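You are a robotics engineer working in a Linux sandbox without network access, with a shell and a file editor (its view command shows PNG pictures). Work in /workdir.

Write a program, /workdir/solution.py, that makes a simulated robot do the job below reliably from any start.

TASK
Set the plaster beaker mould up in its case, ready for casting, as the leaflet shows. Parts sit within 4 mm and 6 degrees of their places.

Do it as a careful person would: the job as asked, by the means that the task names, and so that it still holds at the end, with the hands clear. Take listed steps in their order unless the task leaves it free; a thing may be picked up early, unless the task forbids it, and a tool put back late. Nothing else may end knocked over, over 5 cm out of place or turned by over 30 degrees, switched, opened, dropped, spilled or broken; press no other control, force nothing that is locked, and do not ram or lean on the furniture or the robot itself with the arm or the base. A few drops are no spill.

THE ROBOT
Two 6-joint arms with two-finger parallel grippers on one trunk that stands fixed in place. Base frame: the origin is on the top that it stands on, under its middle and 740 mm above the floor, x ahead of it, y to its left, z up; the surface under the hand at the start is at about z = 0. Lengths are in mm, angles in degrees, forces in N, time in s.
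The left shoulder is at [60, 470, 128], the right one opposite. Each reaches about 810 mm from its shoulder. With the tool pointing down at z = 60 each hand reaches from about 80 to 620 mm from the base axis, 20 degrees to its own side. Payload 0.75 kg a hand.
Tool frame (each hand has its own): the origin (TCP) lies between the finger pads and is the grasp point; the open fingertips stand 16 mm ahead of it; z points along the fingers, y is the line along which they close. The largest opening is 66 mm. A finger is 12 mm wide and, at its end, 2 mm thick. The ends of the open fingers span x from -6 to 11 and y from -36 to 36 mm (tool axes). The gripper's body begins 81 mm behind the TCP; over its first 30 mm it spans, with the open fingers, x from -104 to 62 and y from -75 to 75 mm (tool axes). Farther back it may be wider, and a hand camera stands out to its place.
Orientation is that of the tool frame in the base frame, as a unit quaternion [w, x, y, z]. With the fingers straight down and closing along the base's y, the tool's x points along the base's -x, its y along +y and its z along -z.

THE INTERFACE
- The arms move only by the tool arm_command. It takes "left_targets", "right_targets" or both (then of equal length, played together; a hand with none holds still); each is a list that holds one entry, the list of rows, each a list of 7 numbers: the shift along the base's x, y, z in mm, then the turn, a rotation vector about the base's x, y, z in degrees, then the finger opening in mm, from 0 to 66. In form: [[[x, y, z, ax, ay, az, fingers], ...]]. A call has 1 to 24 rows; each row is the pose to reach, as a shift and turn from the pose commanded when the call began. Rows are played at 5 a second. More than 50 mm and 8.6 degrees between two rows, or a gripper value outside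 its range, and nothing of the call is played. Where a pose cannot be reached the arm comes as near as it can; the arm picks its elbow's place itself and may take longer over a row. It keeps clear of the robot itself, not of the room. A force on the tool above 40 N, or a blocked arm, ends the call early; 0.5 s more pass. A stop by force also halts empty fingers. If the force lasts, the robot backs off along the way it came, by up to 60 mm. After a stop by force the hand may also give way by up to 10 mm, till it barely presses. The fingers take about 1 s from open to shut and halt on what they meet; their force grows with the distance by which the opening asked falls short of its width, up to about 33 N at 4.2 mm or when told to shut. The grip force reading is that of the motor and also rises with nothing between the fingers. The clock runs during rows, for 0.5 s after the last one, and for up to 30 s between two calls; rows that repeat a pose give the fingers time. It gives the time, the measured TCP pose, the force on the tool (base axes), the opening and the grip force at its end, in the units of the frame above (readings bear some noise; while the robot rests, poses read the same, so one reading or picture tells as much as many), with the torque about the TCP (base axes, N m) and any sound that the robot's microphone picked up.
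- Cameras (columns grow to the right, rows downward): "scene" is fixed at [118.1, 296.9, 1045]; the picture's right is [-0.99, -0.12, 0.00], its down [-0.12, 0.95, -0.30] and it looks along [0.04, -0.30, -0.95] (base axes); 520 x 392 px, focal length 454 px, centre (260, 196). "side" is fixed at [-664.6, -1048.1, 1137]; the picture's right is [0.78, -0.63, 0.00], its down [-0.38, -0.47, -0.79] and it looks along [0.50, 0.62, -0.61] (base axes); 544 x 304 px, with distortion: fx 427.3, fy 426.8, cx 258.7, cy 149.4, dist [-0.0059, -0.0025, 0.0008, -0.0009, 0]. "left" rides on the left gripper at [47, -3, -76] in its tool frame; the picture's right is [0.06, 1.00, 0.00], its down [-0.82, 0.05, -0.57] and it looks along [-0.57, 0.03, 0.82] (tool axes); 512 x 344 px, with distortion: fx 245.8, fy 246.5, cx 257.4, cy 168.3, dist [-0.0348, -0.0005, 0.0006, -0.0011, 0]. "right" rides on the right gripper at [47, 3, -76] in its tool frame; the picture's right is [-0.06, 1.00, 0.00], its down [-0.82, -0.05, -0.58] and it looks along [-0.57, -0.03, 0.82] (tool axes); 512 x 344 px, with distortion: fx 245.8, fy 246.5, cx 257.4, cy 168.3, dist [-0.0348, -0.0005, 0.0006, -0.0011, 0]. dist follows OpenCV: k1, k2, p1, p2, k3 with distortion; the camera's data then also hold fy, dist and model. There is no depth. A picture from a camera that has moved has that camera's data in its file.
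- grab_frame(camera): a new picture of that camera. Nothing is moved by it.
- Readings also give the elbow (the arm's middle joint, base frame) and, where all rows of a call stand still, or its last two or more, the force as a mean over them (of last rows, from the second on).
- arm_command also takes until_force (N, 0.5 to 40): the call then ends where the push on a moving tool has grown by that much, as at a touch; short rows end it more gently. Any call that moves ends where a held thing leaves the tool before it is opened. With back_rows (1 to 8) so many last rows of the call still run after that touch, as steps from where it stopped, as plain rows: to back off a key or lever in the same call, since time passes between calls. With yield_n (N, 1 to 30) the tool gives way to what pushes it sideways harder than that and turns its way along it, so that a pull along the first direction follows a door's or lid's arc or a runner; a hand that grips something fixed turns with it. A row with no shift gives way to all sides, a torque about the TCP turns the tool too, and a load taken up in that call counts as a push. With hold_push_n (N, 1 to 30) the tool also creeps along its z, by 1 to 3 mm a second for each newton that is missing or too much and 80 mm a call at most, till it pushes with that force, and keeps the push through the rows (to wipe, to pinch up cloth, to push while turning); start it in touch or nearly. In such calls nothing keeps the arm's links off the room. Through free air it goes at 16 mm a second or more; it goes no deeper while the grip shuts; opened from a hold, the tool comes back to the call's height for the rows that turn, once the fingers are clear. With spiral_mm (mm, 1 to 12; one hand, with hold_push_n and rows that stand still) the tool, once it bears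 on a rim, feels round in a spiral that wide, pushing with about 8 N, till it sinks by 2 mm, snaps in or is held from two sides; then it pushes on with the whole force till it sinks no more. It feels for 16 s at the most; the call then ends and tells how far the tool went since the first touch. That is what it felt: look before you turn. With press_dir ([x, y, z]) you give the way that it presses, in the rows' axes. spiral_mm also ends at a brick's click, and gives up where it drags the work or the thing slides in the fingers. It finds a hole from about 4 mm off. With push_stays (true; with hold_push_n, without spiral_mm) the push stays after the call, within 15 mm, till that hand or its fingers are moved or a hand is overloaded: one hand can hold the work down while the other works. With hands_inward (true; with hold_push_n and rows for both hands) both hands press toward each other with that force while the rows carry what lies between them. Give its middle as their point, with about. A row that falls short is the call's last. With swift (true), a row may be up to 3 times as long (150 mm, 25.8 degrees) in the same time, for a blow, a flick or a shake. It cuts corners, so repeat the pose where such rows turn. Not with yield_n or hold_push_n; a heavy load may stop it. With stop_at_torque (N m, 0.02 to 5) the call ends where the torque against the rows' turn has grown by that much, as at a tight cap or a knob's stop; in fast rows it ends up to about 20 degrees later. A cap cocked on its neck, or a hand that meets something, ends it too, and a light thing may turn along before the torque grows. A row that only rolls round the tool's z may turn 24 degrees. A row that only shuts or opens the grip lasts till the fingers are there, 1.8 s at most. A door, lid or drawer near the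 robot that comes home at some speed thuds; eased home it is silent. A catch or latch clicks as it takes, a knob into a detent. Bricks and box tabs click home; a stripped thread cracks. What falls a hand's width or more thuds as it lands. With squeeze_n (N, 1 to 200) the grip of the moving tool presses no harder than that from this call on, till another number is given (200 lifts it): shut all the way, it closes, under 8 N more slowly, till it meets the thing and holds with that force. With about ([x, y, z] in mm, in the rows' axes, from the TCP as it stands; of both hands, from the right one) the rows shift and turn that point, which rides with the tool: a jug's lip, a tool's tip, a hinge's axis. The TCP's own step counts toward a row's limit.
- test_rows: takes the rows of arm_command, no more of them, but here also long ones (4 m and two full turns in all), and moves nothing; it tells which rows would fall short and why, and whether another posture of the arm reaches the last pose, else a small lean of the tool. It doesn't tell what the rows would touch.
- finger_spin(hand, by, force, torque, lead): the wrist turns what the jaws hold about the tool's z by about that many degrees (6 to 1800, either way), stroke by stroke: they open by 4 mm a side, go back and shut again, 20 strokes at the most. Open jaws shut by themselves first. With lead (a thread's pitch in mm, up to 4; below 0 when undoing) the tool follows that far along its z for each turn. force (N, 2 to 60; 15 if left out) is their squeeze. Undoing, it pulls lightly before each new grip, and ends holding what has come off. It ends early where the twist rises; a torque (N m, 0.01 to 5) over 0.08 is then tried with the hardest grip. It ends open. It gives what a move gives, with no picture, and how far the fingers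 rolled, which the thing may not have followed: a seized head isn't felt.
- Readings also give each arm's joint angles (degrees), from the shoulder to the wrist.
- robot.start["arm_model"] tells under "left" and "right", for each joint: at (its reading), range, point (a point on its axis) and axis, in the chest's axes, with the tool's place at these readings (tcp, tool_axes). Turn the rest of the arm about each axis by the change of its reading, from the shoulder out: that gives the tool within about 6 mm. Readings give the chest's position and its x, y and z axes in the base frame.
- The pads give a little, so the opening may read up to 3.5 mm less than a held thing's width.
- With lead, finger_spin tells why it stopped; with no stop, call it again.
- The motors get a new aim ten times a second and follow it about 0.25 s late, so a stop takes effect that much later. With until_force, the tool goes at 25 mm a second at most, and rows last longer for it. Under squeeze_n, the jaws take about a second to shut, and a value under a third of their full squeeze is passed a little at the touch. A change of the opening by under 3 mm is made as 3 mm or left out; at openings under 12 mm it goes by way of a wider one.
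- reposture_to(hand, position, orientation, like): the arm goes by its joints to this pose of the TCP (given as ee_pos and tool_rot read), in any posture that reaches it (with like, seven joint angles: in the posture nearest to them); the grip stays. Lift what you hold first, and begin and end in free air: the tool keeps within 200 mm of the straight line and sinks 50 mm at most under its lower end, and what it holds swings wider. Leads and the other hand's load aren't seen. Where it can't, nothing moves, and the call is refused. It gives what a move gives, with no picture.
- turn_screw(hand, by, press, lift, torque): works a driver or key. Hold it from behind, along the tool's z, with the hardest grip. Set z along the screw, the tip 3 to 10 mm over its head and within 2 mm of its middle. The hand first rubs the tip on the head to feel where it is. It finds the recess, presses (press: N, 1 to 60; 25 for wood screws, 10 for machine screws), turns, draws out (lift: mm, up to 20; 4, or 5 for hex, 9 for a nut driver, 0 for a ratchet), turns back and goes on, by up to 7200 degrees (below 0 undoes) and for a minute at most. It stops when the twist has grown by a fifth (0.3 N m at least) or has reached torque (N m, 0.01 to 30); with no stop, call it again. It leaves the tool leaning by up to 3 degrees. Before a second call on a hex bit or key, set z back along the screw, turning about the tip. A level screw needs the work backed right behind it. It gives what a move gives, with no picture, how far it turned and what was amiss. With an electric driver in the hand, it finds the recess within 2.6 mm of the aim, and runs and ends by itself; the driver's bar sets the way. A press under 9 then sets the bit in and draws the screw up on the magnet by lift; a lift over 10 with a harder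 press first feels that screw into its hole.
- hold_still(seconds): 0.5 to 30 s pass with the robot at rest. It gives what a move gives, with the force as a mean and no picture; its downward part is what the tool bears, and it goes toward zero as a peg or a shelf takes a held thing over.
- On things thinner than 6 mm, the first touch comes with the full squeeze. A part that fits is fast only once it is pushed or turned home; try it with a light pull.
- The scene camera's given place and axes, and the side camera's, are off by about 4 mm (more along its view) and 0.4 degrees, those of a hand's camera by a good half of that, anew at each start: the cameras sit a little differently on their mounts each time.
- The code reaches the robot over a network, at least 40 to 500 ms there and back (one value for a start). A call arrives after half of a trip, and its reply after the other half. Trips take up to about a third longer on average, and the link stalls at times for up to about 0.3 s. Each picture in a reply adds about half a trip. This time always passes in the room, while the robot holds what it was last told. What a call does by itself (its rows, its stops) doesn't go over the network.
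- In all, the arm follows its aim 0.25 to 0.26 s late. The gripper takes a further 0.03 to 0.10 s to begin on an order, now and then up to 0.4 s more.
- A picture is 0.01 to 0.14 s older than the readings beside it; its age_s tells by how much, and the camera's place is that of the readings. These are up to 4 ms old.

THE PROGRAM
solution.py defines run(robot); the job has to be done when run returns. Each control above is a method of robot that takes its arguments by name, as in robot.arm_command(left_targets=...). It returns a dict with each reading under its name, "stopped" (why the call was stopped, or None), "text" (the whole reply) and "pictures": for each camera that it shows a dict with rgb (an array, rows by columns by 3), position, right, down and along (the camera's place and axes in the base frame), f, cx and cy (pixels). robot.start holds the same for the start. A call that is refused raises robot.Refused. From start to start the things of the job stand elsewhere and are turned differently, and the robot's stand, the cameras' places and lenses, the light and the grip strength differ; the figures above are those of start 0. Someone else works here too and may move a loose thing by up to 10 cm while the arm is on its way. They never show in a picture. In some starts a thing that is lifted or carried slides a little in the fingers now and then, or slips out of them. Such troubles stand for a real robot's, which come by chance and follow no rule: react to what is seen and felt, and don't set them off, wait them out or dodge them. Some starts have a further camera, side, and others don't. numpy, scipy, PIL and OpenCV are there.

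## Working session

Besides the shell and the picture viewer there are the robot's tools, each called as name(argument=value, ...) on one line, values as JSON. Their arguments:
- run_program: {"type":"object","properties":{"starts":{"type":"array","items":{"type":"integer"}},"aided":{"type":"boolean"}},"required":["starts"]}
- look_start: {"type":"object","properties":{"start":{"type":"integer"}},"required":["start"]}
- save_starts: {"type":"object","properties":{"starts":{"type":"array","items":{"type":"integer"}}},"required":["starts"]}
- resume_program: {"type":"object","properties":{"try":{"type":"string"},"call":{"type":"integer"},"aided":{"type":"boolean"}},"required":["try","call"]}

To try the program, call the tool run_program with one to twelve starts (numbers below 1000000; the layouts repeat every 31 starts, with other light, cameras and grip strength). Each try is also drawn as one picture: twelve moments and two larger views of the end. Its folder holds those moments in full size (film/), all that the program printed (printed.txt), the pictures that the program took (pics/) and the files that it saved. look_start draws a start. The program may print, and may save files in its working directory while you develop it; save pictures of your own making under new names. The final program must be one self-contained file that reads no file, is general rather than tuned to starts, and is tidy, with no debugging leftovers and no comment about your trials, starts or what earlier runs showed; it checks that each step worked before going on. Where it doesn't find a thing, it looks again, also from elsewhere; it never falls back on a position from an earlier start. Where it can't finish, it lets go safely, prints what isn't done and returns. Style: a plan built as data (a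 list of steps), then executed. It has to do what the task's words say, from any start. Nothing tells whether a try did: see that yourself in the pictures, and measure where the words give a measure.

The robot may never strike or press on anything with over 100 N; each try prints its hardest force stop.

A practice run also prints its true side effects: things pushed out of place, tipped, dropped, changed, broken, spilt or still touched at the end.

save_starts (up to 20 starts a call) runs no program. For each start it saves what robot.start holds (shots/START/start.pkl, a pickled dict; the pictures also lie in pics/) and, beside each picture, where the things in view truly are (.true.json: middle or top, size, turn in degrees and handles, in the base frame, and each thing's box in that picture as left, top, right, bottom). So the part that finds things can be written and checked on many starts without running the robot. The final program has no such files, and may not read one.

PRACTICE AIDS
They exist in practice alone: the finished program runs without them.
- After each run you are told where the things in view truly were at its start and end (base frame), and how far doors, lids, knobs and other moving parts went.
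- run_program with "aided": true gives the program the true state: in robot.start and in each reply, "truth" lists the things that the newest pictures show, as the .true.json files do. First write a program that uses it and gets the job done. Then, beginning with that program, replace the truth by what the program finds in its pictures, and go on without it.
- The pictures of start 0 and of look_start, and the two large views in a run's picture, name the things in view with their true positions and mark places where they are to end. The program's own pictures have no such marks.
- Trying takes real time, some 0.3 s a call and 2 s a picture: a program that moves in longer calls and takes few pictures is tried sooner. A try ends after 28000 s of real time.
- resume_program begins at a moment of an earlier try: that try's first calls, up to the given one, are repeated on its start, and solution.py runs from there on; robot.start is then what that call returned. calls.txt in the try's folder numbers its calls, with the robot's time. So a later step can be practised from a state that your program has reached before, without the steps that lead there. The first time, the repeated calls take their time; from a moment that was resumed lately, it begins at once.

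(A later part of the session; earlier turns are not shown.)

```bash
cd /workdir && cat src/c_world.py
```

```text
# ---------------------------------------------------------------- kinematics

SHOULDERS = {'left': np.array([60.0, 470, 128]), 'right': np.array([60.0, -470, 128])}
JOINT_AXES = 'zyyzyz'
LINKS = [shift(), shift(), shift(60, 0, 300), shift(0, 0, 300), shift(), shift()]
HAND_LENGTH = 199.8
JOINTS_LOW = np.array([-165, -95, 23, -100, 14, -166])
JOINTS_HIGH = np.array([165, 64, 168, 100, 119, 166])


def joint_frames(side, joints):
    """The frame behind each joint, and last the tool's."""
    frames = [shift(*SHOULDERS[side])]
    for link, axis, angle in zip(LINKS, JOINT_AXES, joints):
        frames.append(frames[-1] @ link @ turn(axis, angle))
    return frames[1:] + [frames[-1] @ shift(z=HAND_LENGTH)]


def tool_at(side, joints):
    return joint_frames(side, joints)[-1]


def joint_twists(frames):
    return np.array([adjoint(frame)[:, 3 + 'xyz'.index(axis)] for frame, axis in zip(frames, JOINT_AXES)]).T


def joints_for(side, tool):
    """Joint angles with the elbow up; beyond its reach the arm is stretched toward the pose."""
    wrist = tool[:3, 3] - HAND_LENGTH * tool[:3, 2] - SHOULDERS[side]
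    upper, lower, offset = np.hypot(60, 300), 300, np.arctan2(60, 300)
    bend = np.arccos(np.clip((wrist @ wrist - upper ** 2 - lower ** 2) / (2 * upper * lower), -1, 1))
    rise = np.arctan2(np.hypot(*wrist[:2]), wrist[2]) - np.arctan2(lower * np.sin(bend), upper + lower * np.cos(bend))
    arm = np.array([np.arctan2(wrist[1], wrist[0]), rise - offset, bend + offset]) / RADIAN
    hand = (turn('z', arm[0]) @ turn('y', arm[1] + arm[2])).T @ tool
    return np.r_[arm, np.arctan2(hand[1, 2], hand[0, 2]) / RADIAN, lean_of(hand),
                 np.arctan2(hand[2, 1], -hand[2, 0]) / RADIAN]


def within_limits(joints, margin=0.0):
    return bool(((joints > JOINTS_LOW + margin) & (joints < JOINTS_HIGH - margin)).all())


# ---------------------------------------------------------------- what is known of the room

ON_TABLE = (1, 1, 0.03, 0.03, 0.03, 1)


class Node:
    """A frame that the filter estimates, relative to its parent or to the base."""

    def __init__(self, span, parent=None, pose=None):
        self.span, self.parent, self.pose = span, parent, pose

    def locate(self, change):
        """Its pose in the base frame after a change of the state, and its twist per further change."""
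        pose, gain = self.parent.locate(change) if self.parent else (np.eye(4), np.zeros((6, len(change))))
        pose = pose @ self.pose @ from_twist(change[self.span])
        gain[:, self.span] += adjoint(pose)
        return pose, gain

    def commit(self, change):
        if self.pose is not None:
            self.pose = self.pose @ from_twist(change[self.span])

    @property
    def place(self):
        return self.parent.place @ self.pose if self.parent else self.pose


class Thing(Node):
    """A part, the case or the leaflet; its pose is None while it is not found."""

    def __init__(self, span, kind):
        super().__init__(span)
        self.kind = kind

    @property
    def middle(self):
        return carry(self.place, (self.kind.shape.low + self.kind.shape.high) / 2)


class Hand:
    """An arm's true tool frame. It differs from the read one by errors of the arm's foot and
    joints, which stay, and by a small remainder that changes with the posture."""

    ERRORS = [6, 3, 2.5, 0.3, 0.35, 0.05] + [1, 0.5, 0.5, 2.8, 2, 1.8] + [0.35] * 3 + [0.08] * 3

    def __init__(self, span, side):
        self.span, self.side = span, side
        self.errors = np.zeros(18)
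        self.joints, self.opening, self.joints_seen = None, None, None

    def frames(self, joints, errors=None):
        errors = self.errors if errors is None else errors
        foot = shift(*SHOULDERS[self.side]) @ from_twist(errors[:6]) @ shift(*-SHOULDERS[self.side])
        frames = [foot @ frame for frame in joint_frames(self.side, joints + errors[6:12])]
        frames[-1] = frames[-1] @ from_twist(errors[12:])
        return frames

    def locate(self, change):
        frames = self.frames(self.joints, self.errors + change[self.span])
        gain = np.zeros((6, len(change)))
        gain[:, self.span] = np.hstack([adjoint(shift(*SHOULDERS[self.side])), joint_twists(frames),
                                        adjoint(frames[-1])])
        return frames[-1], gain

    def commit(self, change):
        self.errors = self.errors + change[self.span]

    @property
    def place(self):
        return self.frames(self.joints)[-1]

    def joints_for(self, tool):
        """The joint readings at which the tool is truly at this pose."""
        foot = shift(*SHOULDERS[self.side]) @ from_twist(self.errors[:6]) @ shift(*-SHOULDERS[self.side])
        return joints_for(self.side, inverse(foot) @ tool @ inverse(from_twist(self.errors[12:]))) - self.errors[6:12]

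    def solids(self, joints=None, opening=None):
        """The fingers, then the gripper, then the arm's links."""
        frames = self.frames(self.joints if joints is None else joints)
        opening = self.opening if opening is None else opening
        return ([(shape, frames[-1] @ shift(y=side * opening / 2)) for side, shape in FINGERS.items()]
                + [(shape, frames[-1]) for shape in GRIPPER] + [(FOREARM, frames[2])]
                + [(shape, frames[1]) for shape in UPPER_ARM])


FIXTURES = MAST + [(shape, shift(*shoulder)) for shape in ARM_BASE for shoulder in SHOULDERS.values()]


class World:
    """Kalman filter over both arms, the cameras and the things."""

    def __init__(self, start):
        self.covariance = np.zeros((0, 0))
        self.hands = {side: Hand(self._extend(Hand.ERRORS), side) for side in SHOULDERS}
        self.read(start)
        self.cameras = {'scene': Node(self._extend([3, 3, 6, 0.3, 0.3, 0.3]), None,
                                      camera_pose(start['pictures']['scene']))}
        self.mounts = {}
        for side, hand in self.hands.items():
            self.mounts[side] = inverse(hand.place) @ camera_pose(start['pictures'][side])
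            self.cameras[side] = Node(self._extend([1.7, 1.7, 3.2, 0.2, 0.2, 0.2]), hand, self.mounts[side])
        kinds = [LEAFLET, CASE, BAND, CUP, FOOT] + [SIDE] * 4 + [COLLAR] * 2
        self.things = [Thing(self._extend([1] * 6), kind) for kind in kinds]
        self.leaflet, self.case = self.things[:2]

    def _extend(self, sigmas):
        size = len(self.covariance)
        self.covariance = np.diag(np.r_[np.diag(self.covariance), np.square(sigmas)])
        return slice(size, size + len(sigmas))

    def read(self, reply):
        for side, hand in self.hands.items():
            w, x, y, z = reply[f'{side}_tool_rot']
            tool = pose_from(Rotation.from_quat([x, y, z, w]).as_matrix(), reply[f'{side}_ee_pos'])
            hand.joints, hand.opening = joints_for(side, tool), reply[f'{side}_width']

    @property
    def known(self):
        return [thing for thing in self.things if thing.pose is not None]

    @property
    def missing(self):
        return [thing for thing in self.things if thing.pose is None]

    def put(self, thing, parent, place, sigmas):
        """Starts a thing's estimate anew, at a pose in the base frame."""
        thing.parent, thing.pose = parent, inverse(parent.place) @ place if parent else place
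        self.covariance[thing.span], self.covariance[:, thing.span] = 0, 0
        self.loosen(thing, np.diag(np.square(sigmas)))

    def loosen(self, thing, covariance):
        self.covariance[thing.span, thing.span] += covariance

    def forget(self, thing):
        thing.parent = thing.pose = None

    def solids(self, camera, without=()):
        """All that may hide something, as this camera has it before it."""
        solids = [(thing.kind.shape, thing.place) for thing in self.known if thing not in without] + FIXTURES
        for hand in self.hands.values():
            solids += hand.solids()[:2 if camera.parent is hand else None]
        return [(shape, inverse(camera.place) @ pose) for shape, pose in solids]

    def take_in(self, name, picture):
        """Notes where a picture was taken from, and gives its view."""
        if name in self.hands:
            self.hands[name].joints = joints_for(name, camera_pose(picture) @ inverse(self.mounts[name]))
        for hand in self.hands.values():
            moved = np.inf if hand.joints_seen is None else np.linalg.norm(hand.joints - hand.joints_seen)
            kept, hand.joints_seen = 0.97 * np.exp(-moved / 40), hand.joints
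            rest = slice(hand.span.stop - 6, hand.span.stop)
            hand.errors[12:] *= kept
            self.covariance[rest] *= kept
            self.covariance[:, rest] *= kept
            self.covariance[rest, rest] += (1 - kept ** 2) * np.diag(np.square(Hand.ERRORS[12:]))
        return View(picture)

    def before(self, camera, node, change):
        """A node's pose before a camera, and its twist there per change of the state."""
        (eye, eye_gain), (pose, gain) = camera.locate(change), node.locate(change)
        return inverse(eye) @ pose, adjoint(inverse(pose)) @ (gain - eye_gain)

    def _sight(self, view, camera, things, change):
        eye = camera.locate(change)[0]
        solids = [(shape, inverse(eye) @ camera.place @ pose) for shape, pose in self.solids(camera, self.known)]
        poses = {thing: inverse(eye) @ thing.locate(change)[0] for thing in self.known}
        if camera.parent:
            solids[len(FIXTURES):] = self.solids(camera, self.known)[len(FIXTURES):]
        blockers = Blockers(solids + [(thing.kind.shape, pose) for thing, pose in poses.items()])
        sighted = {thing: Edges.of_shape(view, thing.kind, poses[thing], blockers) for thing in things}
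        return {thing: edges for thing, edges in sighted.items() if len(edges.points) >= 12}

    def _solve(self, camera, sighted, change, reaches):
        """Iterated Kalman update; gives the change of the state and the covariance after it."""
        misfit = np.diag(np.square([0.15, 0.15, 0.15, 0.1, 0.1, 0.1]))
        for reach in reaches:
            information, pull = np.zeros_like(self.covariance), np.zeros(len(change))
            for node, edges in sighted.items():
                pose, gain = self.before(camera, node, change)
                matrix, vector = edges.equations(pose, reach)
                damp = np.linalg.inv(np.eye(6) + matrix @ misfit)
                information += gain.T @ damp @ matrix @ gain
                pull += gain.T @ damp @ vector
            after = np.linalg.solve(np.eye(len(change)) + self.covariance @ information, self.covariance)
            change = after @ (information @ change + pull)
        return change, (after + after.T) / 2

    def _seek(self, view, camera, sighted, change):
        """Widens the search for some nodes that move as one, if they are too uncertain for tracking."""
        lead = max(sighted, key=lambda node: len(sighted[node].points))
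        frame, gain = self.before(camera, lead, change)
        spread = gain @ self.covariance @ gain.T
        middle = sighted[lead].points.mean(0)
        size = np.linalg.norm(sighted[lead].points - middle, axis=1).max()
        local = adjoint(shift(*-middle)) @ spread @ adjoint(shift(*-middle)).T
        doubt = np.sqrt(np.trace(local[:3, :3]) + np.trace(local[3:, 3:]) * (size * RADIAN) ** 2)
        if doubt * view.focal[0] / carry(frame, middle)[2] < 4:
            return change
        pairs = [(edges, self.before(camera, node, change)[0]) for node, edges in sighted.items()]
        twist = seek(view, pairs, spread, frame)
        return change + self.covariance @ gain.T @ np.linalg.solve(spread + 1e-6 * np.eye(6), twist)

    def _commit(self, change, covariance):
        self.covariance = covariance
        for node in [*self.hands.values(), *self.cameras.values(), *self.things]:
            node.commit(change)

    def fit_fingers(self, view, side):
        """Learns from the fingers in a hand's picture how its camera sits."""
        camera, hand = self.cameras[side], self.hands[side]
        sighted = {hand: Edges.of_fingers(view, hand.opening)}
        change = self._seek(view, camera, sighted, np.zeros(len(self.covariance)))
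        change, covariance = self._solve(camera, sighted, change, (4, 3, 2, 2))
        match = sighted[hand].match(self.before(camera, hand, change)[0])
        if match.sharp > 0.7:
            self._commit(change, covariance)
        return match.sharp > 0.7

    def track(self, view, name, doubted=None):
        """Fits the known things to a picture, and tells how well each of them matches.

        The doubted thing, or else the whole scene, is sought more widely first. Things
        that do not match are left out of the update.
        """
        camera, none = self.cameras[name], np.zeros(len(self.covariance))
        things = [thing for thing in self.known if thing is not self.leaflet]
        matches = dict.fromkeys(self.things, Match())
        sighted, start = self._sight(view, camera, things, none), none
        room = {thing: edges for thing, edges in sighted.items()
                if thing is not doubted and not isinstance(thing.parent, Hand)}
        if room:
            start = self._seek(view, camera, room, start)
        if doubted in sighted:
            if room:
                start = self._solve(camera, self._sight(view, camera, room, start), start, (6, 4, 3))[0]
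            start = self._seek(view, camera, {doubted: sighted[doubted]}, start)
        if start.any():
            sighted = self._sight(view, camera, things, start)
        while sighted:
            change = self._solve(camera, sighted, start, (6, 5, 4, 3))[0]
            sighted = self._sight(view, camera, sighted, change)
            change, covariance = self._solve(camera, sighted, change, (3, 2, 2))
            matches.update({thing: edges.match(self.before(camera, thing, change)[0])
                            for thing, edges in sighted.items()})
            if not any(matches[thing].bad for thing in sighted):
                if any(matches[thing].good for thing in sighted):
                    self._commit(change, covariance)
                break
            sighted = {thing: edges for thing, edges in sighted.items() if not matches[thing].bad}
        return matches

    def find_missing(self, view, name):
        """Searches a picture for the missing things, standing anywhere on the table."""
        camera = self.cameras[name]
        for kinds in ([LEAFLET], [CASE], [BAND, CUP, SIDE, COLLAR, FOOT]):
            if not any(thing.kind in kinds for thing in self.missing):
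                continue
            solids = self.solids(camera)
            taken = silhouette(view, solids)
            offers = []
            for kind in kinds:
                wanted = sum(thing.kind is kind for thing in self.missing)
                if wanted or kind in (SIDE, COLLAR):
                    for pose in scan(view, camera.place, kind, *search_grid(kind), taken, 6 + 2 * wanted):
                        pose, match, alone = fit_standing(view, camera.place, kind, pose, solids)
                        merit = match.sharp + 0.5 * match.filled + 0.3 * alone
                        if match.seen and merit > (0.6 if kind is LEAFLET else 1.22):
                            offers.append((merit, kind, pose))
            claimed = [(thing.kind, thing.place) for thing in self.known if not isinstance(thing.parent, Hand)]
            for _, kind, pose in sorted(offers, key=lambda offer: -offer[0]):
                if not any(overlap(kind, pose, *other) for other in claimed):
                    claimed.append((kind, pose))
                    thing = next((thing for thing in self.missing if thing.kind is kind), None)
                    if thing:
                        self.put(thing, None, squared(kind, pose), np.multiply(ON_TABLE, (4, 4, 1, 1, 1, 3)))


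def search_grid(kind):
    """The cells and the turns at which a kind of thing is looked for."""
    if kind is LEAFLET:
        return np.mgrid[380:850:9, -500:500:9].reshape(2, -1).T, np.arange(-130, -49, 4)
    step = 5 if kind is CASE else 3
    cells = np.mgrid[-100:660:step, -640:640:step].reshape(2, -1).T
    return cells, np.arange(0, kind.period or 1, 10 if kind.period == 360 else 5)


def overlap(kind, pose, other_kind, other_pose):
    """Whether two standing things would share their ground."""
    if LEAFLET in (kind, other_kind):
        return False
    one, other = [(kind.shape, pose)], [(other_kind.shape, other_pose)]
    return min(Obstacles(one).gap(other), Obstacles(other).gap(one)) < -3


def squared(kind, pose):
    """Of the case's like poses, the one in which its y points away from the robot."""
    if kind is not CASE:
        return pose
    return pose @ turn('z', -90 * np.round((yaw_of(pose) + 90) / 90))
```

```bash
cd /workdir && cat src/d_motion.py src/e_planning.py
```

```text
# ---------------------------------------------------------------- moving an arm

WIDEST = 66


class Arm:
    """Brings an arm's joints to rest at wanted readings.

    Friction leaves each joint behind its command, by an amount that depends on the way it
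    last turned. The commands lead by that lag, and the lag is learnt from every free move.
    """

    def __init__(self, robot, world, side):
        self.robot, self.world, self.side, self.hand = robot, world, side, world.hands[side]
        self.learnt = np.zeros((2, 6))
        self.command, self.opening = self.hand.joints, WIDEST
        self.load = None

    def lags(self, joints):
        """Reading less command, for joints that rise (first row) and for joints that fall."""
        frames = joint_frames(self.side, joints)
        elbow, wrist = ((inverse(frames[0]) @ frames[k])[0, 3] for k in (2, 3))
        sag = (0.75 * elbow + 1.25 * wrist) / 102 - 6
        return self.learnt + [[-0.12, 0.12 + 0.08 * sag, -0.12, -0.07, -0.16, -0.12],
                              [0.11, 2.15 + 0.25 * sag, 0.85, 0.12, 0.25, 0.18]]

    def anchor(self):
        """Gives the arm a known command, the one that holds it where it is."""
        self.command = np.clip(self.hand.joints - self.lags(self.hand.joints).mean(0), JOINTS_LOW, JOINTS_HIGH)
        tool = tool_at(self.side, self.command)
        x, y, z, w = Rotation.from_matrix(tool[:3, :3]).as_quat().tolist()
        self.world.read(self.robot.reposture_to(hand=self.side, position=tool[:3, 3].tolist(),
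                                                orientation=[w, x, y, z]))

    def _step(self, start, end):
        start, end = tool_at(self.side, start), tool_at(self.side, end)
        return np.r_[end[:3, 3] - start[:3, 3], to_twist(end @ inverse(start))[3:]]

    def play(self, commands, **options):
        """Plays joint commands, one a row, with more rows where a step would be too long."""
        rows = [self.command]
        for command in commands:
            step = self._step(rows[-1], command)
            count = 1 + int(max(np.linalg.norm(step[:3]) / 42, np.linalg.norm(step[3:]) / 7.4))
            rows += list(np.linspace(rows[-1], command, count + 1)[1:])
        for first in range(1, len(rows), 24):
            batch = rows[first:first + 24]
            targets = [[*self._step(self.command, row).tolist(), float(self.opening)] for row in batch]
            reply = self.robot.arm_command(**{f'{self.side}_targets': [targets]}, **options)
            self.world.read(reply)
            self.command = batch[-1]
            if reply['stopped'] or 'out of reach' in reply['text']:
                self.anchor()
                raise Setback(reply['stopped'] or f'the {self.side} arm fell short')

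    def follow(self, path, learn=True):
        """Goes through a list of joint readings, and then rests every joint in the middle of its friction."""
        commands, at, command = [], self.hand.joints, self.command
        way = travelled = np.zeros(6)
        for joints in path:
            heading = np.where(abs(joints - at) > 0.015, np.sign(joints - at), 0)
            rising, falling = self.lags(joints)
            lag = np.where(heading > 0, rising, falling)
            if not commands:
                command = np.where(heading, 0.25 * command + 0.75 * (at - lag), command)
                commands.append(command)
            command = np.where(heading, joints - lag, command)
            travelled = np.where(heading * way < 0, 0, travelled) + abs(heading * (joints - at))
            way, at = np.where(heading, heading, way), np.where(heading, joints, at)
            commands.append(command)
        self.play(commands + [command, command, np.where(way, at - self.lags(at).mean(0), command)])
        if learn:
            missed = np.clip(self.hand.joints - at, -1, 1) * (travelled > 0.4)
            self.learnt += missed * np.where([way > 0, way < 0], 0.5, 0.25)

    def swing(self, stops):
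        """Goes by its joints from stop to stop, slowing at each."""
        path, at = [], self.hand.joints
        for stop in stops:
            length = max(np.linalg.norm(self._step(at, stop)[:3]) / 22, abs(stop - at).max() / 4.2)
            path += [at + (stop - at) * share for share in eased(length)]
            at = stop
        self.follow(path)

    def slide(self, tools, pace=12, learn=True):
        """Takes the tool in straight lines through some true poses, by about this many mm a row."""
        path, at = [], self.hand.place
        for tool in tools:
            twist = to_twist(inverse(at) @ tool)
            length = max(np.linalg.norm(twist[:3]) / pace, np.linalg.norm(twist[3:]) / 3)
            path += [self.hand.joints_for(at @ from_twist(twist * share)) for share in eased(length)]
            at = tool
        if not all(within_limits(joints, 0.5) for joints in path):
            raise Setback(f'the {self.side} arm cannot reach that far')
        self.follow(path, learn)

    def lift(self, height):
        """Raises the tool by this much, or as far as the arm reaches."""
        for rise in np.arange(height, 0, -8):
            if within_limits(self.hand.joints_for(shift(z=rise) @ self.hand.place), 3):
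                return self.slide([shift(z=rise) @ self.hand.place])

    def miss(self, tool, point):
        """The shift of a point given in the tool's frame, and the turn, that are lacking to a pose."""
        at = self.hand.place
        return np.r_[carry(tool, point) - carry(at, point), to_twist(tool @ inverse(at))[3:]]

    def trim(self, tool, point, near):
        """Brings a point of the tool over its place at a pose, by the joints that have little friction."""
        fine = [0, 3, 4, 5]
        weights = 1 / np.array([0.15, 0.15, 5, 0.7, 0.7, 0.2])
        for _ in range(4):
            miss = self.miss(tool, point)
            if np.hypot(*miss[:2]) < near and abs(miss[5]) < near:
                break
            gain = adjoint(shift(*-carry(self.hand.place, point))) @ joint_twists(self.hand.frames(self.hand.joints))
            joints = self.hand.joints.copy()
            joints[fine] += np.linalg.lstsq(gain[:, fine] * weights[:, None], miss * weights, rcond=None)[0]
            self.follow([joints], learn=False)

    def set_fingers(self, opening, **options):
        self.opening = min(opening, WIDEST)
        self.play([self.command] * 7, **options)


def eased(length):
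    """Shares of a way that start and end slowly, a few more than its length in rows."""
    if length < 1e-3:
        return []
    return (1 - np.cos(np.linspace(0, np.pi, 2 + int(length + min(length, 2))))[1:]) / 2


# ---------------------------------------------------------------- choosing grips and ways

@dataclass(frozen=True, eq=False)
class Handling:
    """How a kind of part is held and set in."""
    grips: list          # x, y and z of the fingertips on the part, and the turn of the hand
    width: float         # of the part between the fingers
    squeeze: float
    way_in: list         # shifts from its seat: where it hovers, ..., where it is about to enter
    hollow: bool = False  # one finger lies in a hollow


def round_grips(height):
    return [(0, 0, height, yaw) for yaw in range(0, 360, 30)]


HANDLING = {
    FOOT: Handling(round_grips(11), 49, 200, [(0, 0, 60), (0, 0, 14)]),
    SIDE: Handling([(0, -41, 55, yaw) for yaw in (0, 180)], 22.5, 200,
                   [(0, -20, 62), (0, -2, 53), (0, -0.5, 40)], hollow=True),
    COLLAR: Handling([(0, -34, 7, yaw) for yaw in (0, 180)], 27.3, 200,
                     [(0, -12, 42), (0, -1, 26), (0, -0.2, 12)], hollow=True),
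    BAND: Handling([(x, 0, 13, yaw) for x in (-70, 70) for yaw in (0, 180)], 13, 200, [(0, 0, 70), (0, 0, 49)]),
    CUP: Handling(round_grips(28), 54, 12, [(0, 0, 42), (0, 0, 19)]),
}
ONTO_TABLE = [(0, 0, 45), (0, 0, 12)]
TILTS = (0, 8, -8, 16, -16, 24, -24, 32, -32)
PARKED = {side: joints_for(side, shift(250, y, 300) @ DOWN) for side, y in (('left', 500), ('right', -500))}


@dataclass(frozen=True, eq=False)
class Transfer:
    """One arm's taking of a part to a seat, which is given in the frame of its bed or of the base."""
    arm: Arm
    part: Thing
    grip: np.ndarray     # the tool's pose in the part's frame
    bed: Thing
    seat: np.ndarray
    way_in: list

    def goal(self, offset=(0, 0, 0)):
        return (self.bed.place @ self.seat if self.bed else self.seat) @ shift(*offset)

    def tool(self, offset=(0, 0, 0)):
        """Where the tool must be to hold the part, as it now sits in the fingers, at a shift from its seat."""
        return self.goal(offset) @ inverse(self.part.pose)


def grips_for(kind):
    """The tool's poses on a kind of part, each with a cost for its tilt.

    The tool tilts about a point between its tips and the part's top, so that the fingers stay in the middle.
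    """
    grips = []
    for tilt, (x, y, z, yaw) in itertools.product(TILTS, HANDLING[kind].grips):
        aside = -0.5 * (kind.top[0, 2] - z) * np.tan(tilt * RADIAN) * HANDLING[kind].hollow
        pose = standing(x, y, yaw, z) @ DOWN @ shift(-aside) @ turn('y', tilt) @ inverse(FINGER_TIP)
        grips.append((pose, (tilt / (12 if HANDLING[kind].hollow else 16)) ** 2))
    return grips


def above(kind, grip, height):
    """The grip raised till the fingertips are this high over the part."""
    return shift(z=kind.shape.high[2] + height - (grip @ FINGER_TIP)[2, 3]) @ grip


def like_turns(kind):
    return [turn('z', yaw) for yaw in range(0, 360, kind.period or 30)]


def strain(hand, tools, margin=4.0):
    """A cost that grows as the joints near their limits at these poses; infinite beyond them."""
    cost = 0.0
    for tool in tools:
        joints = hand.joints_for(tool)
        room = np.minimum(joints - JOINTS_LOW, JOINTS_HIGH - joints)
        if room.min() < margin:
            return np.inf
        cost = max(cost, (np.maximum(1 - room / (10, 10, 25, 10, 10, 12), 0) ** 2).sum() * 4)
    return cost


def gaze(point, yaw, tilt, distance=170):
    """A pose of the tool from which its camera has a point in the free half of its picture."""
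    return shift(*point) @ turn('z', yaw) @ DOWN @ turn('y', tilt) @ shift(40, 0, -distance)


def raised(side, joints, height, radius):
    """The posture with the wrist drawn up to a height over the shoulder and in to a radius."""
    frames = joint_frames(side, joints)
    wrist = frames[3][:3, 3] - SHOULDERS[side]
    height = max(height, wrist[2])
    radius = min(radius, np.hypot(*wrist[:2]), np.sqrt(max(585 ** 2 - height ** 2, 0)))
    tool = shift(*(np.r_[unit(wrist[:2]) * radius, height] - wrist)) @ frames[-1]
    return np.clip(joints_for(side, tool), JOINTS_LOW + 4, JOINTS_HIGH - 4)


class Planner:
    def __init__(self, world, arms):
        self.world, self.arms = world, arms

    def obstacles(self, arm, without=(), table=False):
        things = [thing for thing in self.world.known if thing not in without and thing.parent is not arm.hand]
        others = [solid for other in self.arms if other is not arm for solid in other.hand.solids()]
        own_base = SHOULDERS[arm.side]
        fixtures = [solid for solid in FIXTURES if not np.array_equal(solid[1][:3, 3], own_base)]
        return Obstacles([(thing.kind.shape, thing.place) for thing in things] + others + fixtures + [TABLE] * table)

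    @staticmethod
    def body(arm, joints, opening=None):
        """The hand with its forearm and its load."""
        solids = arm.hand.solids(joints, opening)[:-len(UPPER_ARM)]
        if arm.load:
            solids.append((arm.load.kind.shape, arm.hand.frames(joints)[-1] @ arm.load.pose))
        return solids

    def route(self, arm, goal):
        """Stops in joint space that lead to a posture, clear of everything."""
        obstacles, start = self.obstacles(arm, table=True), arm.hand.joints
        ends = [(arm.hand.frames(joints)[-1][:3, 3], obstacles.gap(self.body(arm, joints))) for joints in (start, goal)]

        def spare(joints):
            at = arm.hand.frames(joints)[-1][:3, 3]
            needed = min([30] + [gap - 3 + 0.2 * np.linalg.norm(at - end) for end, gap in ends])
            return obstacles.gap(self.body(arm, joints)) - needed

        best = (-12, None)
        for radius, height in itertools.product((600, 380), (0, 200, 250, 300, 350, 400)):
            stops = [start] + [raised(arm.side, joints, height, radius) for joints in (start, goal)] + [goal]
            worst = np.inf
            for joints in (joints for a, b in zip(stops, stops[1:])
                           for joints in np.linspace(a, b, 2 + int(abs(b - a).max() / 3))):
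                worst = min(worst, spare(joints))
                if worst <= best[0]:
                    break
            else:
                best = (worst, stops[1:])
            if best[0] >= 0:
                break
        if best[1] is None:
            raise Setback(f'the {arm.side} arm has no clear way')
        return best[1]

    def viewpoints(self, arm, point, distance=170):
        """Postures from which a hand sees a point, the easiest first, each with the turn of the hand."""
        obstacles, found = self.obstacles(arm, table=True), []
        for tilt, yaw in itertools.product((0, -15, 15, -30, 30), range(0, 360, 30)):
            tool = gaze(point, yaw, tilt, distance)
            cost = strain(arm.hand, [tool]) + (tilt / 20) ** 2
            if cost < np.inf and tool[2, 3] > 145:
                joints = arm.hand.joints_for(tool)
                if obstacles.gap(self.body(arm, joints)) > 40:
                    found.append((cost, yaw, joints))
        return sorted(found, key=lambda option: option[0])

    def watchpoint(self, watcher, transfer):
        """A posture from which the idle hand best sees the part enter its seat, out of the other's way."""
        arm, part, grip = transfer.arm, transfer.part, transfer.grip
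        entry = transfer.goal(transfer.way_in[-1])
        tools = [part.place @ grip, part.place @ above(part.kind, grip, 60), transfer.goal() @ grip,
                 transfer.goal(transfer.way_in[0]) @ grip, transfer.goal() @ above(part.kind, grip, 60), entry @ grip]
        busy = [arm.hand.solids(arm.hand.joints_for(tool), HANDLING[part.kind].width) for tool in tools]
        others = [(thing.kind.shape, thing.place) for thing in self.world.known if thing is not part]
        worker, room = Obstacles(sum(busy, [])), Obstacles(others + FIXTURES[:len(MAST)] + [TABLE])
        probes = carry(entry, along_outline(part.kind.base, 30)[0])
        best = (0.0, None)
        for (tilt, distance), yaw in itertools.product(((-40, 170), (-28, 180), (-35, 230)), range(0, 360, 15)):
            tool = gaze(probes.mean(0) + (0, 0, 12), yaw, tilt, distance)
            cost = strain(watcher.hand, [tool])
            if cost < 2:
                joints = watcher.hand.joints_for(tool)
                body = self.body(watcher, joints)
                if room.gap(body) > 30 and worker.gap(body) > 50:
                    eye = inverse(tool @ self.world.cameras[watcher.side].pose)
                    blockers = Blockers([(shape, eye @ pose) for shape, pose in others + busy[-1]])
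                    merit = 1.3 - blockers.hide(carry(eye, probes)).mean() - 0.1 * cost - (distance - 170) / 250
                    best = max(best, (merit, joints), key=lambda option: option[0])
        return best[1]

    def _crowding(self, transfer, source):
        """A cost for how near the hand comes to other things where it takes the part and leaves it."""
        arm, part, grip = transfer.arm, transfer.part, transfer.grip
        mould = [thing for thing in self.world.known if self.world.case in (thing, thing.parent)]
        opening = min(HANDLING[part.kind].width + 20, WIDEST)
        gaps = []
        for without, tools in (([part] + mould * bool(part.parent), [source @ grip, source @ above(part.kind, grip, 30)]),
                               ([part] + mould * bool(transfer.bed), [transfer.goal() @ grip])):
            obstacles = self.obstacles(arm, without)
            gaps += [obstacles.gap(self.body(arm, arm.hand.joints_for(tool), opening)) for tool in tools]
        return np.inf if min(gaps) < 2.5 else 12 * max(1 - min(gaps) / 22, 0) ** 2

    def _cheapest(self, sources, bed, seat, way_in, arms):
        """The best transfer to a seat of one of some parts, each given with its pose, and its cost."""
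        options = []
        for arm, (part, source) in itertools.product(arms, sources):
            for grip, cost in grips_for(part.kind):
                high = above(part.kind, grip, 30)
                cost += strain(arm.hand, [source @ grip, source @ high])
                for like in like_turns(part.kind) if cost < np.inf else ():
                    transfer = Transfer(arm, part, grip, bed, seat @ like, way_in)
                    tools = [transfer.goal(way_in[0]) @ grip, transfer.goal() @ grip, transfer.goal() @ high]
                    options.append((cost + strain(arm.hand, tools), transfer, source))
        best = np.inf, None
        for cost, transfer, source in sorted(options, key=lambda option: option[0]):
            if cost >= best[0]:
                break
            best = min(best, (cost + self._crowding(transfer, source), transfer), key=lambda option: option[0])
        return best

    def free_spots(self, part):
        """Poses on the table, well clear of everything, those in the middle of both arms' reach first."""
        others = [(thing.kind.shape, thing.place) for thing in self.world.known if thing is not part]
        obstacles, middle = Obstacles(others + FIXTURES), part.kind.base.mean(0) * (1, 1, 0)
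        cells = sorted(itertools.product(range(80, 440, 30), range(-330, 331, 30)),
                       key=lambda cell: np.hypot(cell[0] - 60, abs(cell[1]) + 470))
        for (x, y), yaw in itertools.product(cells, range(0, part.kind.period or 1, 45)):
            pose = standing(x, y, yaw) @ shift(*-middle)
            if obstacles.gap([(part.kind.shape, pose)]) > 28:
                yield pose

    def way_down(self, arm):
        """A transfer of an arm's load to a free spot on the table."""
        part, grip, obstacles = arm.load, inverse(arm.load.pose), self.obstacles(arm)
        for spot in self.free_spots(part):
            for like in like_turns(part.kind)[::2]:
                tools = [spot @ like @ shift(z=height) @ grip for height in (0, 60)]
                if strain(arm.hand, tools) < 3 and obstacles.gap(self.body(arm, arm.hand.joints_for(tools[0]))) > 15:
                    return Transfer(arm, part, grip, None, spot @ like, ONTO_TABLE)
        raise Setback(f'there is no room to set the {part.kind.name} down')

    def transfer(self, parts, seat):
        """The next transfer toward a seat in the case: straight there, or to where the other arm takes over."""
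        case, way_in = self.world.case, HANDLING[parts[0].kind].way_in
        sources = [(part, part.place) for part in parts]
        cost, transfer = self._cheapest(sources, case, seat, way_in, self.arms)
        for spot in itertools.islice(self.free_spots(parts[0]), 60):
            if cost < 7:
                break
            onward = 4 + self._cheapest([(parts[0], spot)], case, seat, way_in, self.arms)[0]
            if onward < cost:
                first, relay = self._cheapest(sources, None, spot, ONTO_TABLE, self.arms)
                if first + onward < cost:
                    cost, transfer = first + onward, relay
        if transfer is None:
            raise Setback(f'no arm can take a {parts[0].kind.name} to its place')
        return transfer
```

```bash
cd /workdir && cat src/f_job.py; cat w/dev.py
```

```text
# ---------------------------------------------------------------- the job

@dataclass(frozen=True, eq=False)
class Step:
    what: str
    kind: Kind
    seat: np.ndarray     # in the frame of the case, whose y points away from the robot


COLLAR_LEVEL = FLOOR + SIDE_HEIGHT
PLAN = [
    Step('the foot piece into the recess', FOOT, standing(0, 0, 0, FLOOR - PEG_HEIGHT)),
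    Step('the near side piece into the case', SIDE, standing(0, 0, 0, FLOOR)),
    Step('the right side piece into the case', SIDE, standing(0, 0, 90, FLOOR)),
    Step('the far side piece into the case', SIDE, standing(0, 0, 180, FLOOR)),
    Step('the left side piece into the case', SIDE, standing(0, 0, 270, FLOOR)),
    Step('the near collar half onto the keys', COLLAR, standing(0, 0, 0, COLLAR_LEVEL)),
    Step('the far collar half onto the keys', COLLAR, standing(0, 0, 180, COLLAR_LEVEL)),
    Step('the band onto the shoulders', BAND, standing(0, 0, 0, FLOOR + SHOULDER_HEIGHT)),
    Step('the filling cup into the collar', CUP, standing(0, 0, 0, COLLAR_LEVEL + COLLAR_HEIGHT - SPIGOT_HEIGHT)),
]
SETBACKS_A_STEP = 8
NUDGES = [(0, 0, 0)] * 3 + [(0.9, 0, 0), (-0.9, 0, 0), (0, -0.9, 0), (0, 0.9, 0)]
SEARCH_POINTS = [(130, 0), (130, -220), (130, 220), (330, -250), (330, 250), (400, 0), (0, -230), (0, 230)]


def astray(part, seat):
    """How far, in mm and in degrees, a part in the case is from a seat."""
    middle = (part.kind.shape.low + part.kind.shape.high) / 2
    error, period = inverse(seat) @ part.pose, part.kind.period or 1e-3
    twisted = (yaw_of(error) + period / 2) % period - period / 2
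    return np.linalg.norm(carry(error, middle) - middle), np.hypot(lean_of(error), twisted)


class Job:
    def __init__(self, robot):
        self.robot, self.world = robot, World(robot.start)
        self.arms = [Arm(robot, self.world, side) for side in SHOULDERS]
        self.planner = Planner(self.world, self.arms)
        self.seated, self.watcher = {}, None
        self.started = self.calibrated = False

    # ---- seeing

    def snap(self, name):
        return self.world.take_in(name, self.robot.grab_frame(camera=name)['pictures'][name])

    def inspect(self, name):
        """Takes a picture, drops from the world what is no longer there, and looks for what is missing."""
        world, view = self.world, self.snap(name)
        for thing, match in world.track(view, name).items():
            if match.bad and (name == 'scene' or match.samples > 80) and not thing.parent and thing is not world.case:
                world.forget(thing)
        if world.missing:
            world.find_missing(view, name)
            world.track(view, name)

    def survey(self):
        """Finds everything: from above, and what is hidden there with the hands' cameras."""
        self.inspect('scene')
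        for x, y in SEARCH_POINTS:
            if not self.world.missing:
                break
            arm = self.arms[0 if y > 0 else 1]
            for _, _, joints in self.planner.viewpoints(arm, (x, y, 30), 200)[:1]:
                self.travel(arm, joints)
                self.inspect(arm.side)
                self.travel(arm, PARKED[arm.side])
        if self.world.missing:
            raise Setback('not found: ' + ', '.join(thing.kind.name for thing in self.world.missing))

    def calibrate(self):
        """Each hand looks at the case from several sides, which shows the errors of its arm."""
        for arm in self.arms:
            used = []
            for _, yaw, joints in self.planner.viewpoints(arm, carry(self.world.case.place, (0, 0, RIM))):
                if len(used) < 4 and all(abs((yaw - other + 180) % 360 - 180) >= 60 for other, _ in used):
                    used.append((yaw, joints))
            for _, joints in sorted(used, key=lambda view: view[1][5]):
                self.travel(arm, joints)
                self.inspect(arm.side)
            self.travel(arm, PARKED[arm.side])
        self.calibrated = True

    def check_free(self, arm, part):
        """Looks whether a part that no hand holds is where it is thought to be."""
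        view = self.snap(arm.side)
        for scale in (1, 4):
            self.world.loosen(part, np.diag(np.square([1, 1, 1, 1, 1, 1] if part.parent else ON_TABLE)) * scale ** 2)
            if self.world.track(view, arm.side, part)[part].good:
                return
        self.world.forget(part)
        raise Setback(f'the {part.kind.name} is not where it was')

    @staticmethod
    def gripping(arm):
        width = HANDLING[arm.load.kind].width
        return 0.55 * width < arm.hand.opening < width + 7

    def check_held(self, arm, strict=True):
        """Looks how the load sits in the fingers now, with the hand's own camera and with a watching one."""
        world, part = self.world, arm.load
        if not self.gripping(arm):
            raise Setback(f'the {part.kind.name} is not in the fingers')
        view, lever = self.snap(arm.side), adjoint(inverse(part.pose) @ FINGER_TIP)
        for scale in (1, 3, 8):
            world.loosen(part, lever @ np.diag(np.square([0.8, 0.3, 1.2, 1, 1.5, 0.8])) @ lever.T * scale ** 2)
            if world.track(view, arm.side, part)[part].good:
                break
        else:
            if strict:
                raise Setback(f'the {part.kind.name} sits oddly in the fingers')
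        if self.watcher and np.hypot(*(part.middle - world.case.middle)[:2]) < 90:
            world.track(self.snap(self.watcher.side), self.watcher.side, part)

    # ---- moving

    def travel(self, arm, joints):
        arm.swing(self.planner.route(arm, joints))

    def watch(self, transfer):
        """Posts the idle hand where its camera sees the seat, if there is such a place."""
        idle = next(arm for arm in self.arms if arm is not transfer.arm)
        joints = self.planner.watchpoint(idle, transfer)
        if joints is not None:
            self.travel(idle, joints)
            self.watcher = idle

    def pick(self, transfer):
        arm, part, grip = transfer.arm, transfer.part, transfer.grip
        handling, tip = HANDLING[part.kind], FINGER_TIP[:3, 3]
        arm.opening = min(handling.width + 20, WIDEST)
        self.travel(arm, arm.hand.joints_for(part.place @ above(part.kind, grip, 30)))
        self.check_free(arm, part)
        arm.slide([part.place @ above(part.kind, grip, 8)])
        self.check_free(arm, part)
        arm.trim(part.place @ above(part.kind, grip, 8), tip, 1.5)
        for _ in range(3):
            arm.slide([part.place @ grip], pace=8, learn=False)
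            short = abs(arm.miss(part.place @ grip, tip)[2])
            if not 2 < short < 7:
                break
        if short > 4:
            raise Setback(f'the fingers do not get round the {part.kind.name}')
        arm.trim(part.place @ grip, tip, 0.8)
        arm.set_fingers(0, squeeze_n=handling.squeeze)
        lift = handling.way_in[-1][2] + 10 if part.parent else 25
        self.world.put(part, arm.hand, part.place, np.zeros(6))
        arm.load = part
        arm.lift(lift)
        self.check_held(arm)

    def sink(self, transfer, lead):
        """Lowers the load into its seat; tells whether it got there or stopped on something."""
        arm, first = transfer.arm, transfer.way_in[-1][2] - 13
        if first > 2:
            arm.slide([shift(z=arm.miss(transfer.tool((0, 0, first)), lead)[2]) @ arm.hand.place], pace=5, learn=False)
            if arm.miss(transfer.tool((0, 0, first)), lead)[2] < -4.5:
                return False
        for depth in (2, 5):
            down = shift(z=arm.miss(transfer.tool((0, 0, -depth)), lead)[2]) @ arm.hand.place
            arm.slide([transfer.tool((0, 0, -depth)) if first > 2 else down], pace=5, learn=False)
            self.check_held(arm, strict=bool(transfer.bed))
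            height = -arm.miss(transfer.tool(), lead)[2]
            if not 1.5 < height < 4.5:
                break
        return height < 2.5

    def place(self, transfer):
        arm, part, way_in = transfer.arm, transfer.part, transfer.way_in
        self.travel(arm, arm.hand.joints_for(transfer.tool(way_in[0])))
        self.check_held(arm, strict=bool(transfer.bed))
        for nudge in NUDGES:
            entry = np.add(way_in[-1], nudge)
            arm.slide([transfer.tool(offset) for offset in [*way_in[1:-1], entry]])
            self.check_held(arm, strict=bool(transfer.bed))
            lead = carry(part.pose, part.kind.base.mean(0) * (1, 1, 0))
            miss = arm.miss(transfer.tool(entry), lead)
            if np.hypot(*miss[:2]) < 4 and miss[2] < 5 and np.linalg.norm(miss[3:]) < 2:
                arm.trim(transfer.tool(entry), lead, 0.5 if transfer.bed else 3)
                if self.sink(transfer, lead) or not transfer.bed:
                    return self.release(transfer)
            arm.lift(arm.miss(transfer.tool(way_in[-2]), lead)[2] + 4)
        raise Setback(f'the {part.kind.name} does not go into its place')

    def release(self, transfer):
        arm, part, world = transfer.arm, transfer.part, self.world
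        arm.set_fingers(arm.hand.opening + 12)
        arm.load = None
        world.put(part, transfer.bed, transfer.goal(), np.zeros(6))
        for thing in world.known:
            if transfer.bed and transfer.bed in (thing, thing.parent):
                world.loosen(thing, np.diag(np.square([0.4, 0.4, 0.05, 0.05, 0.05, 0.2])))
        arm.lift(part.place[2, 3] + part.kind.shape.high[2] + 30 - (arm.hand.place @ FINGER_TIP)[2, 3])
        self.check_free(arm, part)
        if self.watcher:
            world.track(self.snap(self.watcher.side), self.watcher.side, part)

    def withdraw(self):
        """Leaves both hands empty and parked, whatever they were at."""
        self.watcher = None
        for arm in sorted(self.arms, key=lambda arm: bool(arm.load)):
            if arm.load and not self.gripping(arm):
                arm.set_fingers(max(arm.hand.opening, HANDLING[arm.load.kind].width) + 12)
                self.world.forget(arm.load)
                arm.load = None
            if abs(arm.hand.joints - PARKED[arm.side]).max() > 5:
                arm.lift(min(190 - arm.hand.place[2, 3], 64))
                if arm.load:
                    self.place(self.planner.way_down(arm))
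                self.travel(arm, PARKED[arm.side])

    def start(self):
        """Learns how the hands' cameras sit, and takes the arms out of the view from above."""
        for arm in self.arms:
            self.world.fit_fingers(self.world.take_in(arm.side, self.robot.start['pictures'][arm.side]), arm.side)
            arm.anchor()
            arm.swing([raised(arm.side, arm.hand.joints, 350, 420), PARKED[arm.side]])
        self.started = True

    def attempt(self, step):
        """Brings a part to the step's seat, by way of the table if one arm cannot do it alone."""
        if not self.started:
            self.start()
        if not self.calibrated:
            self.withdraw()
            self.survey()
            self.calibrate()
        for _ in range(3):
            self.withdraw()
            self.survey()
            parts = [thing for thing in self.world.known if thing.kind is step.kind and thing not in self.seated.values()]
            transfer = self.planner.transfer([part for part in parts if part.parent] or parts, step.seat)
            if transfer.bed:
                self.watch(transfer)
            self.pick(transfer)
            self.place(transfer)
            if transfer.bed:
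                distance, angle = astray(transfer.part, step.seat)
                if distance < 3.2 and angle < 4:
                    self.seated[step] = transfer.part
                    return
        raise Setback(f'the {step.kind.name} does not stay in its place')

    def persist(self, action):
        """Tries an action again after each setback; tells whether it came to its end."""
        for _ in range(SETBACKS_A_STEP):
            try:
                action()
                return True
            except (Setback, self.robot.Refused) as trouble:
                print(f'Setback: {trouble}')
        return False


def run(robot):
    job = Job(robot)
    for step in PLAN:
        if not job.persist(lambda: job.attempt(step)):
            break
    job.persist(job.withdraw)
    for step in PLAN:
        print('Done:' if step in job.seated else 'NOT done:', step.what)

# ================= development hooks (not part of the final program)
import pickle, time, traceback
np.set_printoptions(precision=1, suppress=True, linewidth=220, sign=' ', floatmode='fixed')
_K={'side piece':SIDE,'collar half':COLLAR,'foot piece':FOOT,'filling cup':CUP,'mould band':BAND,'mould case':CASE,'leaflet':LEAFLET}
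_D=dict(n=0,truth=None,time=0,calls=0,rec=[],job=None)
_GIVEUP=1; _KEEP=True
_log=open('log.txt','w')
def _L(*a): print('%3d %4.0f'%(_D['calls'],_D['time']),*a,file=_log,flush=True)
class _Robot:
    def __init__(s,r): s.r=r; s.start=r.start; s.Refused=r.Refused
    def __getattr__(s,n):
        def f(**kw):
            try: r=getattr(s.r,n)(**kw)
            except Exception as e: _L('REFUSED',n,str(e)[:300]); raise
            _D['calls']+=1; _D['time']=r.get('time',_D['time']); _D['rec'].append((n,kw,r)); _D['load']=_D['job'] and [a.load and a.load.kind.name for a in _D['job'].arms]; r['load']=_D['load']
            if n=='grab_frame': _D['truth']=r.get('truth'); _D['rgb']=r['pictures'][kw['camera']]['rgb']
            else:
                _D['last']=r
                if r.get('stopped') or 'reach' in r['text'] or 'sound' in r['text'].lower() or 'heard' in r['text'].lower(): _L('REPLY',n,r.get('stopped'),[l for l in r['text'].split('\n') if not l.startswith(('left','right','chest','time','stopped'))])
            return r
        return f
def _truthlist():
    t=_D['truth']
    if not t: return []
    if isinstance(t,dict): t=t.get('things',[x for v in t.values() if isinstance(v,list) for x in v])
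    return [x for x in t if x.get('name') in _K]
def _mid(k): return (k.shape.low+k.shape.high)/2
def _err(W,th):
    """estimate minus truth, relative to the case when seen, in the thing's frame"""
    T=_truthlist(); c=[t for t in T if _K[t['name']] is th.kind]
    if not c: return None
    cs=[t for t in T if t['name']=='mould case']
    if cs: _D['case']=cs[0]
    fix=np.eye(4); cs=_D.get('case')
    if cs and W.case.pose is not None:
        y=yaw_of(W.case.place); fix=standing(*cs['centre'][:2],y+(cs['yaw']-y+45)%90-45)@inverse(W.case.place)
    P=fix@th.place; m=carry(P,_mid(th.kind)); t=min(c,key=lambda t:np.linalg.norm(m-t['centre'])); p=th.kind.period or 1e-3; _D['t']=t
    return np.r_[(m-t['centre'])@P[:3,:3],(yaw_of(P)-t['yaw']+p/2)%p-p/2]
def _overlay(W,view,name,s=2):
    cam=W.cameras[name]; im=cv2.resize(np.ascontiguousarray(view.rgb[:,:,::-1]).astype(np.uint8),None,fx=s,fy=s,interpolation=cv2.INTER_CUBIC)
    none=np.zeros(len(W.covariance))
    for th,e in W._sight(view,cam,W.known,none).items():
        px,_=e.project(W.before(cam,th,none)[0])
        for p,o in zip(px,e.outer): cv2.circle(im,tuple(int(round(v*16)) for v in (p+.5)*s-.5),14,(0,0,255) if o else (255,0,255),-1,cv2.LINE_AA,4)
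    return im
_track=World.track
def _t(W,view,name,doubted=None):
    t0=time.process_time(); pre=None if doubted is None else doubted.place
    m=_track(W,view,name,doubted); _D['n']+=1; dt=time.process_time()-t0
    s=' '.join('%s%d:%d/%.0f/%.0f%s'%(t.kind.name[:2],W.things.index(t),x.samples,x.sharp*100,x.filled*100,'' if x.good else '!' if x.bad else '?') for t,x in m.items() if x.seen and (t is doubted or t is W.case or not x.good))
    if doubted is not None:
        mid=shift(*_mid(doubted.kind)); s+=' | chg %s'%to_twist(inverse(pre@mid)@doubted.place@mid); e=_err(W,doubted)
        if e is not None: s+=' err %s'%e+(' tilt %s'%_D['t']['tilt'] if _D['t']['tilt'] else '')
    _L('  pic%d %s %.1fs'%(_D['n'],name,dt),s)
    im=_overlay(W,view,name); cv2.putText(im,'%d %s'%(_D['n'],name),(8,26),0,.9,(0,255,255),2); cv2.imwrite('ov%03d.jpg'%_D['n'],im,[1,88])
    return m
World.track=_t
def _wrap(cls,name,after=None,before=None):
    f=getattr(cls,name)
    def g(s,*a,**k):
        if before: before(s,*a,**k)
        t0=time.process_time(); r=f(s,*a,**k); _D['dt']=time.process_time()-t0
        if after: after(s,r,*a,**k)
        return r
    setattr(cls,name,g)
_wrap(World,'find_missing',lambda W,r,*a:_L('  find %.1fs missing'%_D['dt'],[t.kind.name for t in W.missing],'leaflet',None if W.leaflet.pose is None else np.r_[W.leaflet.middle[:2],yaw_of(W.leaflet.pose)],[(t['centre'][:2],t['yaw']) for t in _truthlist() if t['name']=='leaflet']))
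_wrap(Job,'attempt',before=lambda J,st:_L('STEP',st.what))
_wrap(Job,'calibrate',lambda J,r:[_L('  errors',a.side,a.hand.errors[:12]) for a in J.arms])
_wrap(Planner,'transfer',lambda P,t,*a:_L(' transfer %.1fs'%_D['dt'],t.arm.side,t.part.kind.name,P.world.things.index(t.part),'at',t.part.middle,'tilt %.0f'%(180-lean_of(t.grip)),'to','case' if t.bed else t.seat[:2,3]))
def _slid(A,r,tools,*a,**k):
    l=_D['last']; _L('  slide miss',A.miss(tools[-1],FINGER_TIP[:3,3]),'F',np.array(l[A.side+'_force']),'w %.1f'%A.hand.opening)
_wrap(Arm,'slide',_slid)
_wrap(Arm,'trim',lambda A,r,tool,p,n:_L('  trim  miss',A.miss(tool,p)))
_wrap(Arm,'set_fingers',lambda A,r,o,**k:_L('  fingers',o,'->',A.hand.opening,_D['last'][A.side+'_finger_force']))
def _rel(J,r,t):
    if t.bed: _L(' RELEASED off',to_twist(inverse(t.seat@shift(*_mid(t.part.kind)))@t.part.pose@shift(*_mid(t.part.kind))),'lean %.1f'%lean_of(t.part.pose))
_wrap(Job,'release',_rel)
_wrap(Job,'sink',lambda J,r,t,lead:_L('  SINK' if r else '  STALL',t.part.kind.name,t.arm.miss(t.tool(),lead)))
_wrap(Job,'start',before=lambda J:_D.update(job=J))
_wrap(Job,'watch',lambda J,r,t:_L('  watcher %.1fs'%_D['dt'],J.watcher and J.watcher.hand.place[:3,3]))
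def _snap(J):
    W=J.world
    pickle.dump(dict(cov=W.covariance,err={k:h.errors for k,h in W.hands.items()},cams={k:c.pose for k,c in W.cameras.items()},mounts=W.mounts,things=[(t.parent is W.case,t.pose) for t in W.things],learnt=[a.learnt for a in J.arms],seated={PLAN.index(k):W.things.index(v) for k,v in J.seated.items()},start=J.robot.start if 'pictures' in J.robot.start and len(J.robot.start['pictures'])>2 else _D['start0'],cal=J.calibrated),open('snap%03d.pkl'%_D['calls'],'wb'))
    if _D.get('lost',0)>=_GIVEUP: raise RuntimeError('lost part')
_wrap(Job,'survey',before=_snap)
_init=Setback.__init__
def _sb(s,*a): Exception.__init__(s,*a); _D['lost']=_D.get('lost',0)+('not found' in a[0]); _L('SETBACK',*a)
Setback.__init__=_sb
_out=print
def print(*a,**k):
    if k or a[0]=='CRASH' or str(a[0]).startswith('NOT'): _out(*a,**k)
_run=run
def run(robot):
    try: _run(_Robot(robot))
    except Exception: _L(traceback.format_exc()); print('CRASH',traceback.format_exc()[-300:])
    _L('END'); [r.pop('pictures',None) for _,_,r in _D['rec'] if not _KEEP]; print('calls',_D['calls']); pickle.dump((robot.start,_D['rec']),open('rec.pkl','wb'))
```

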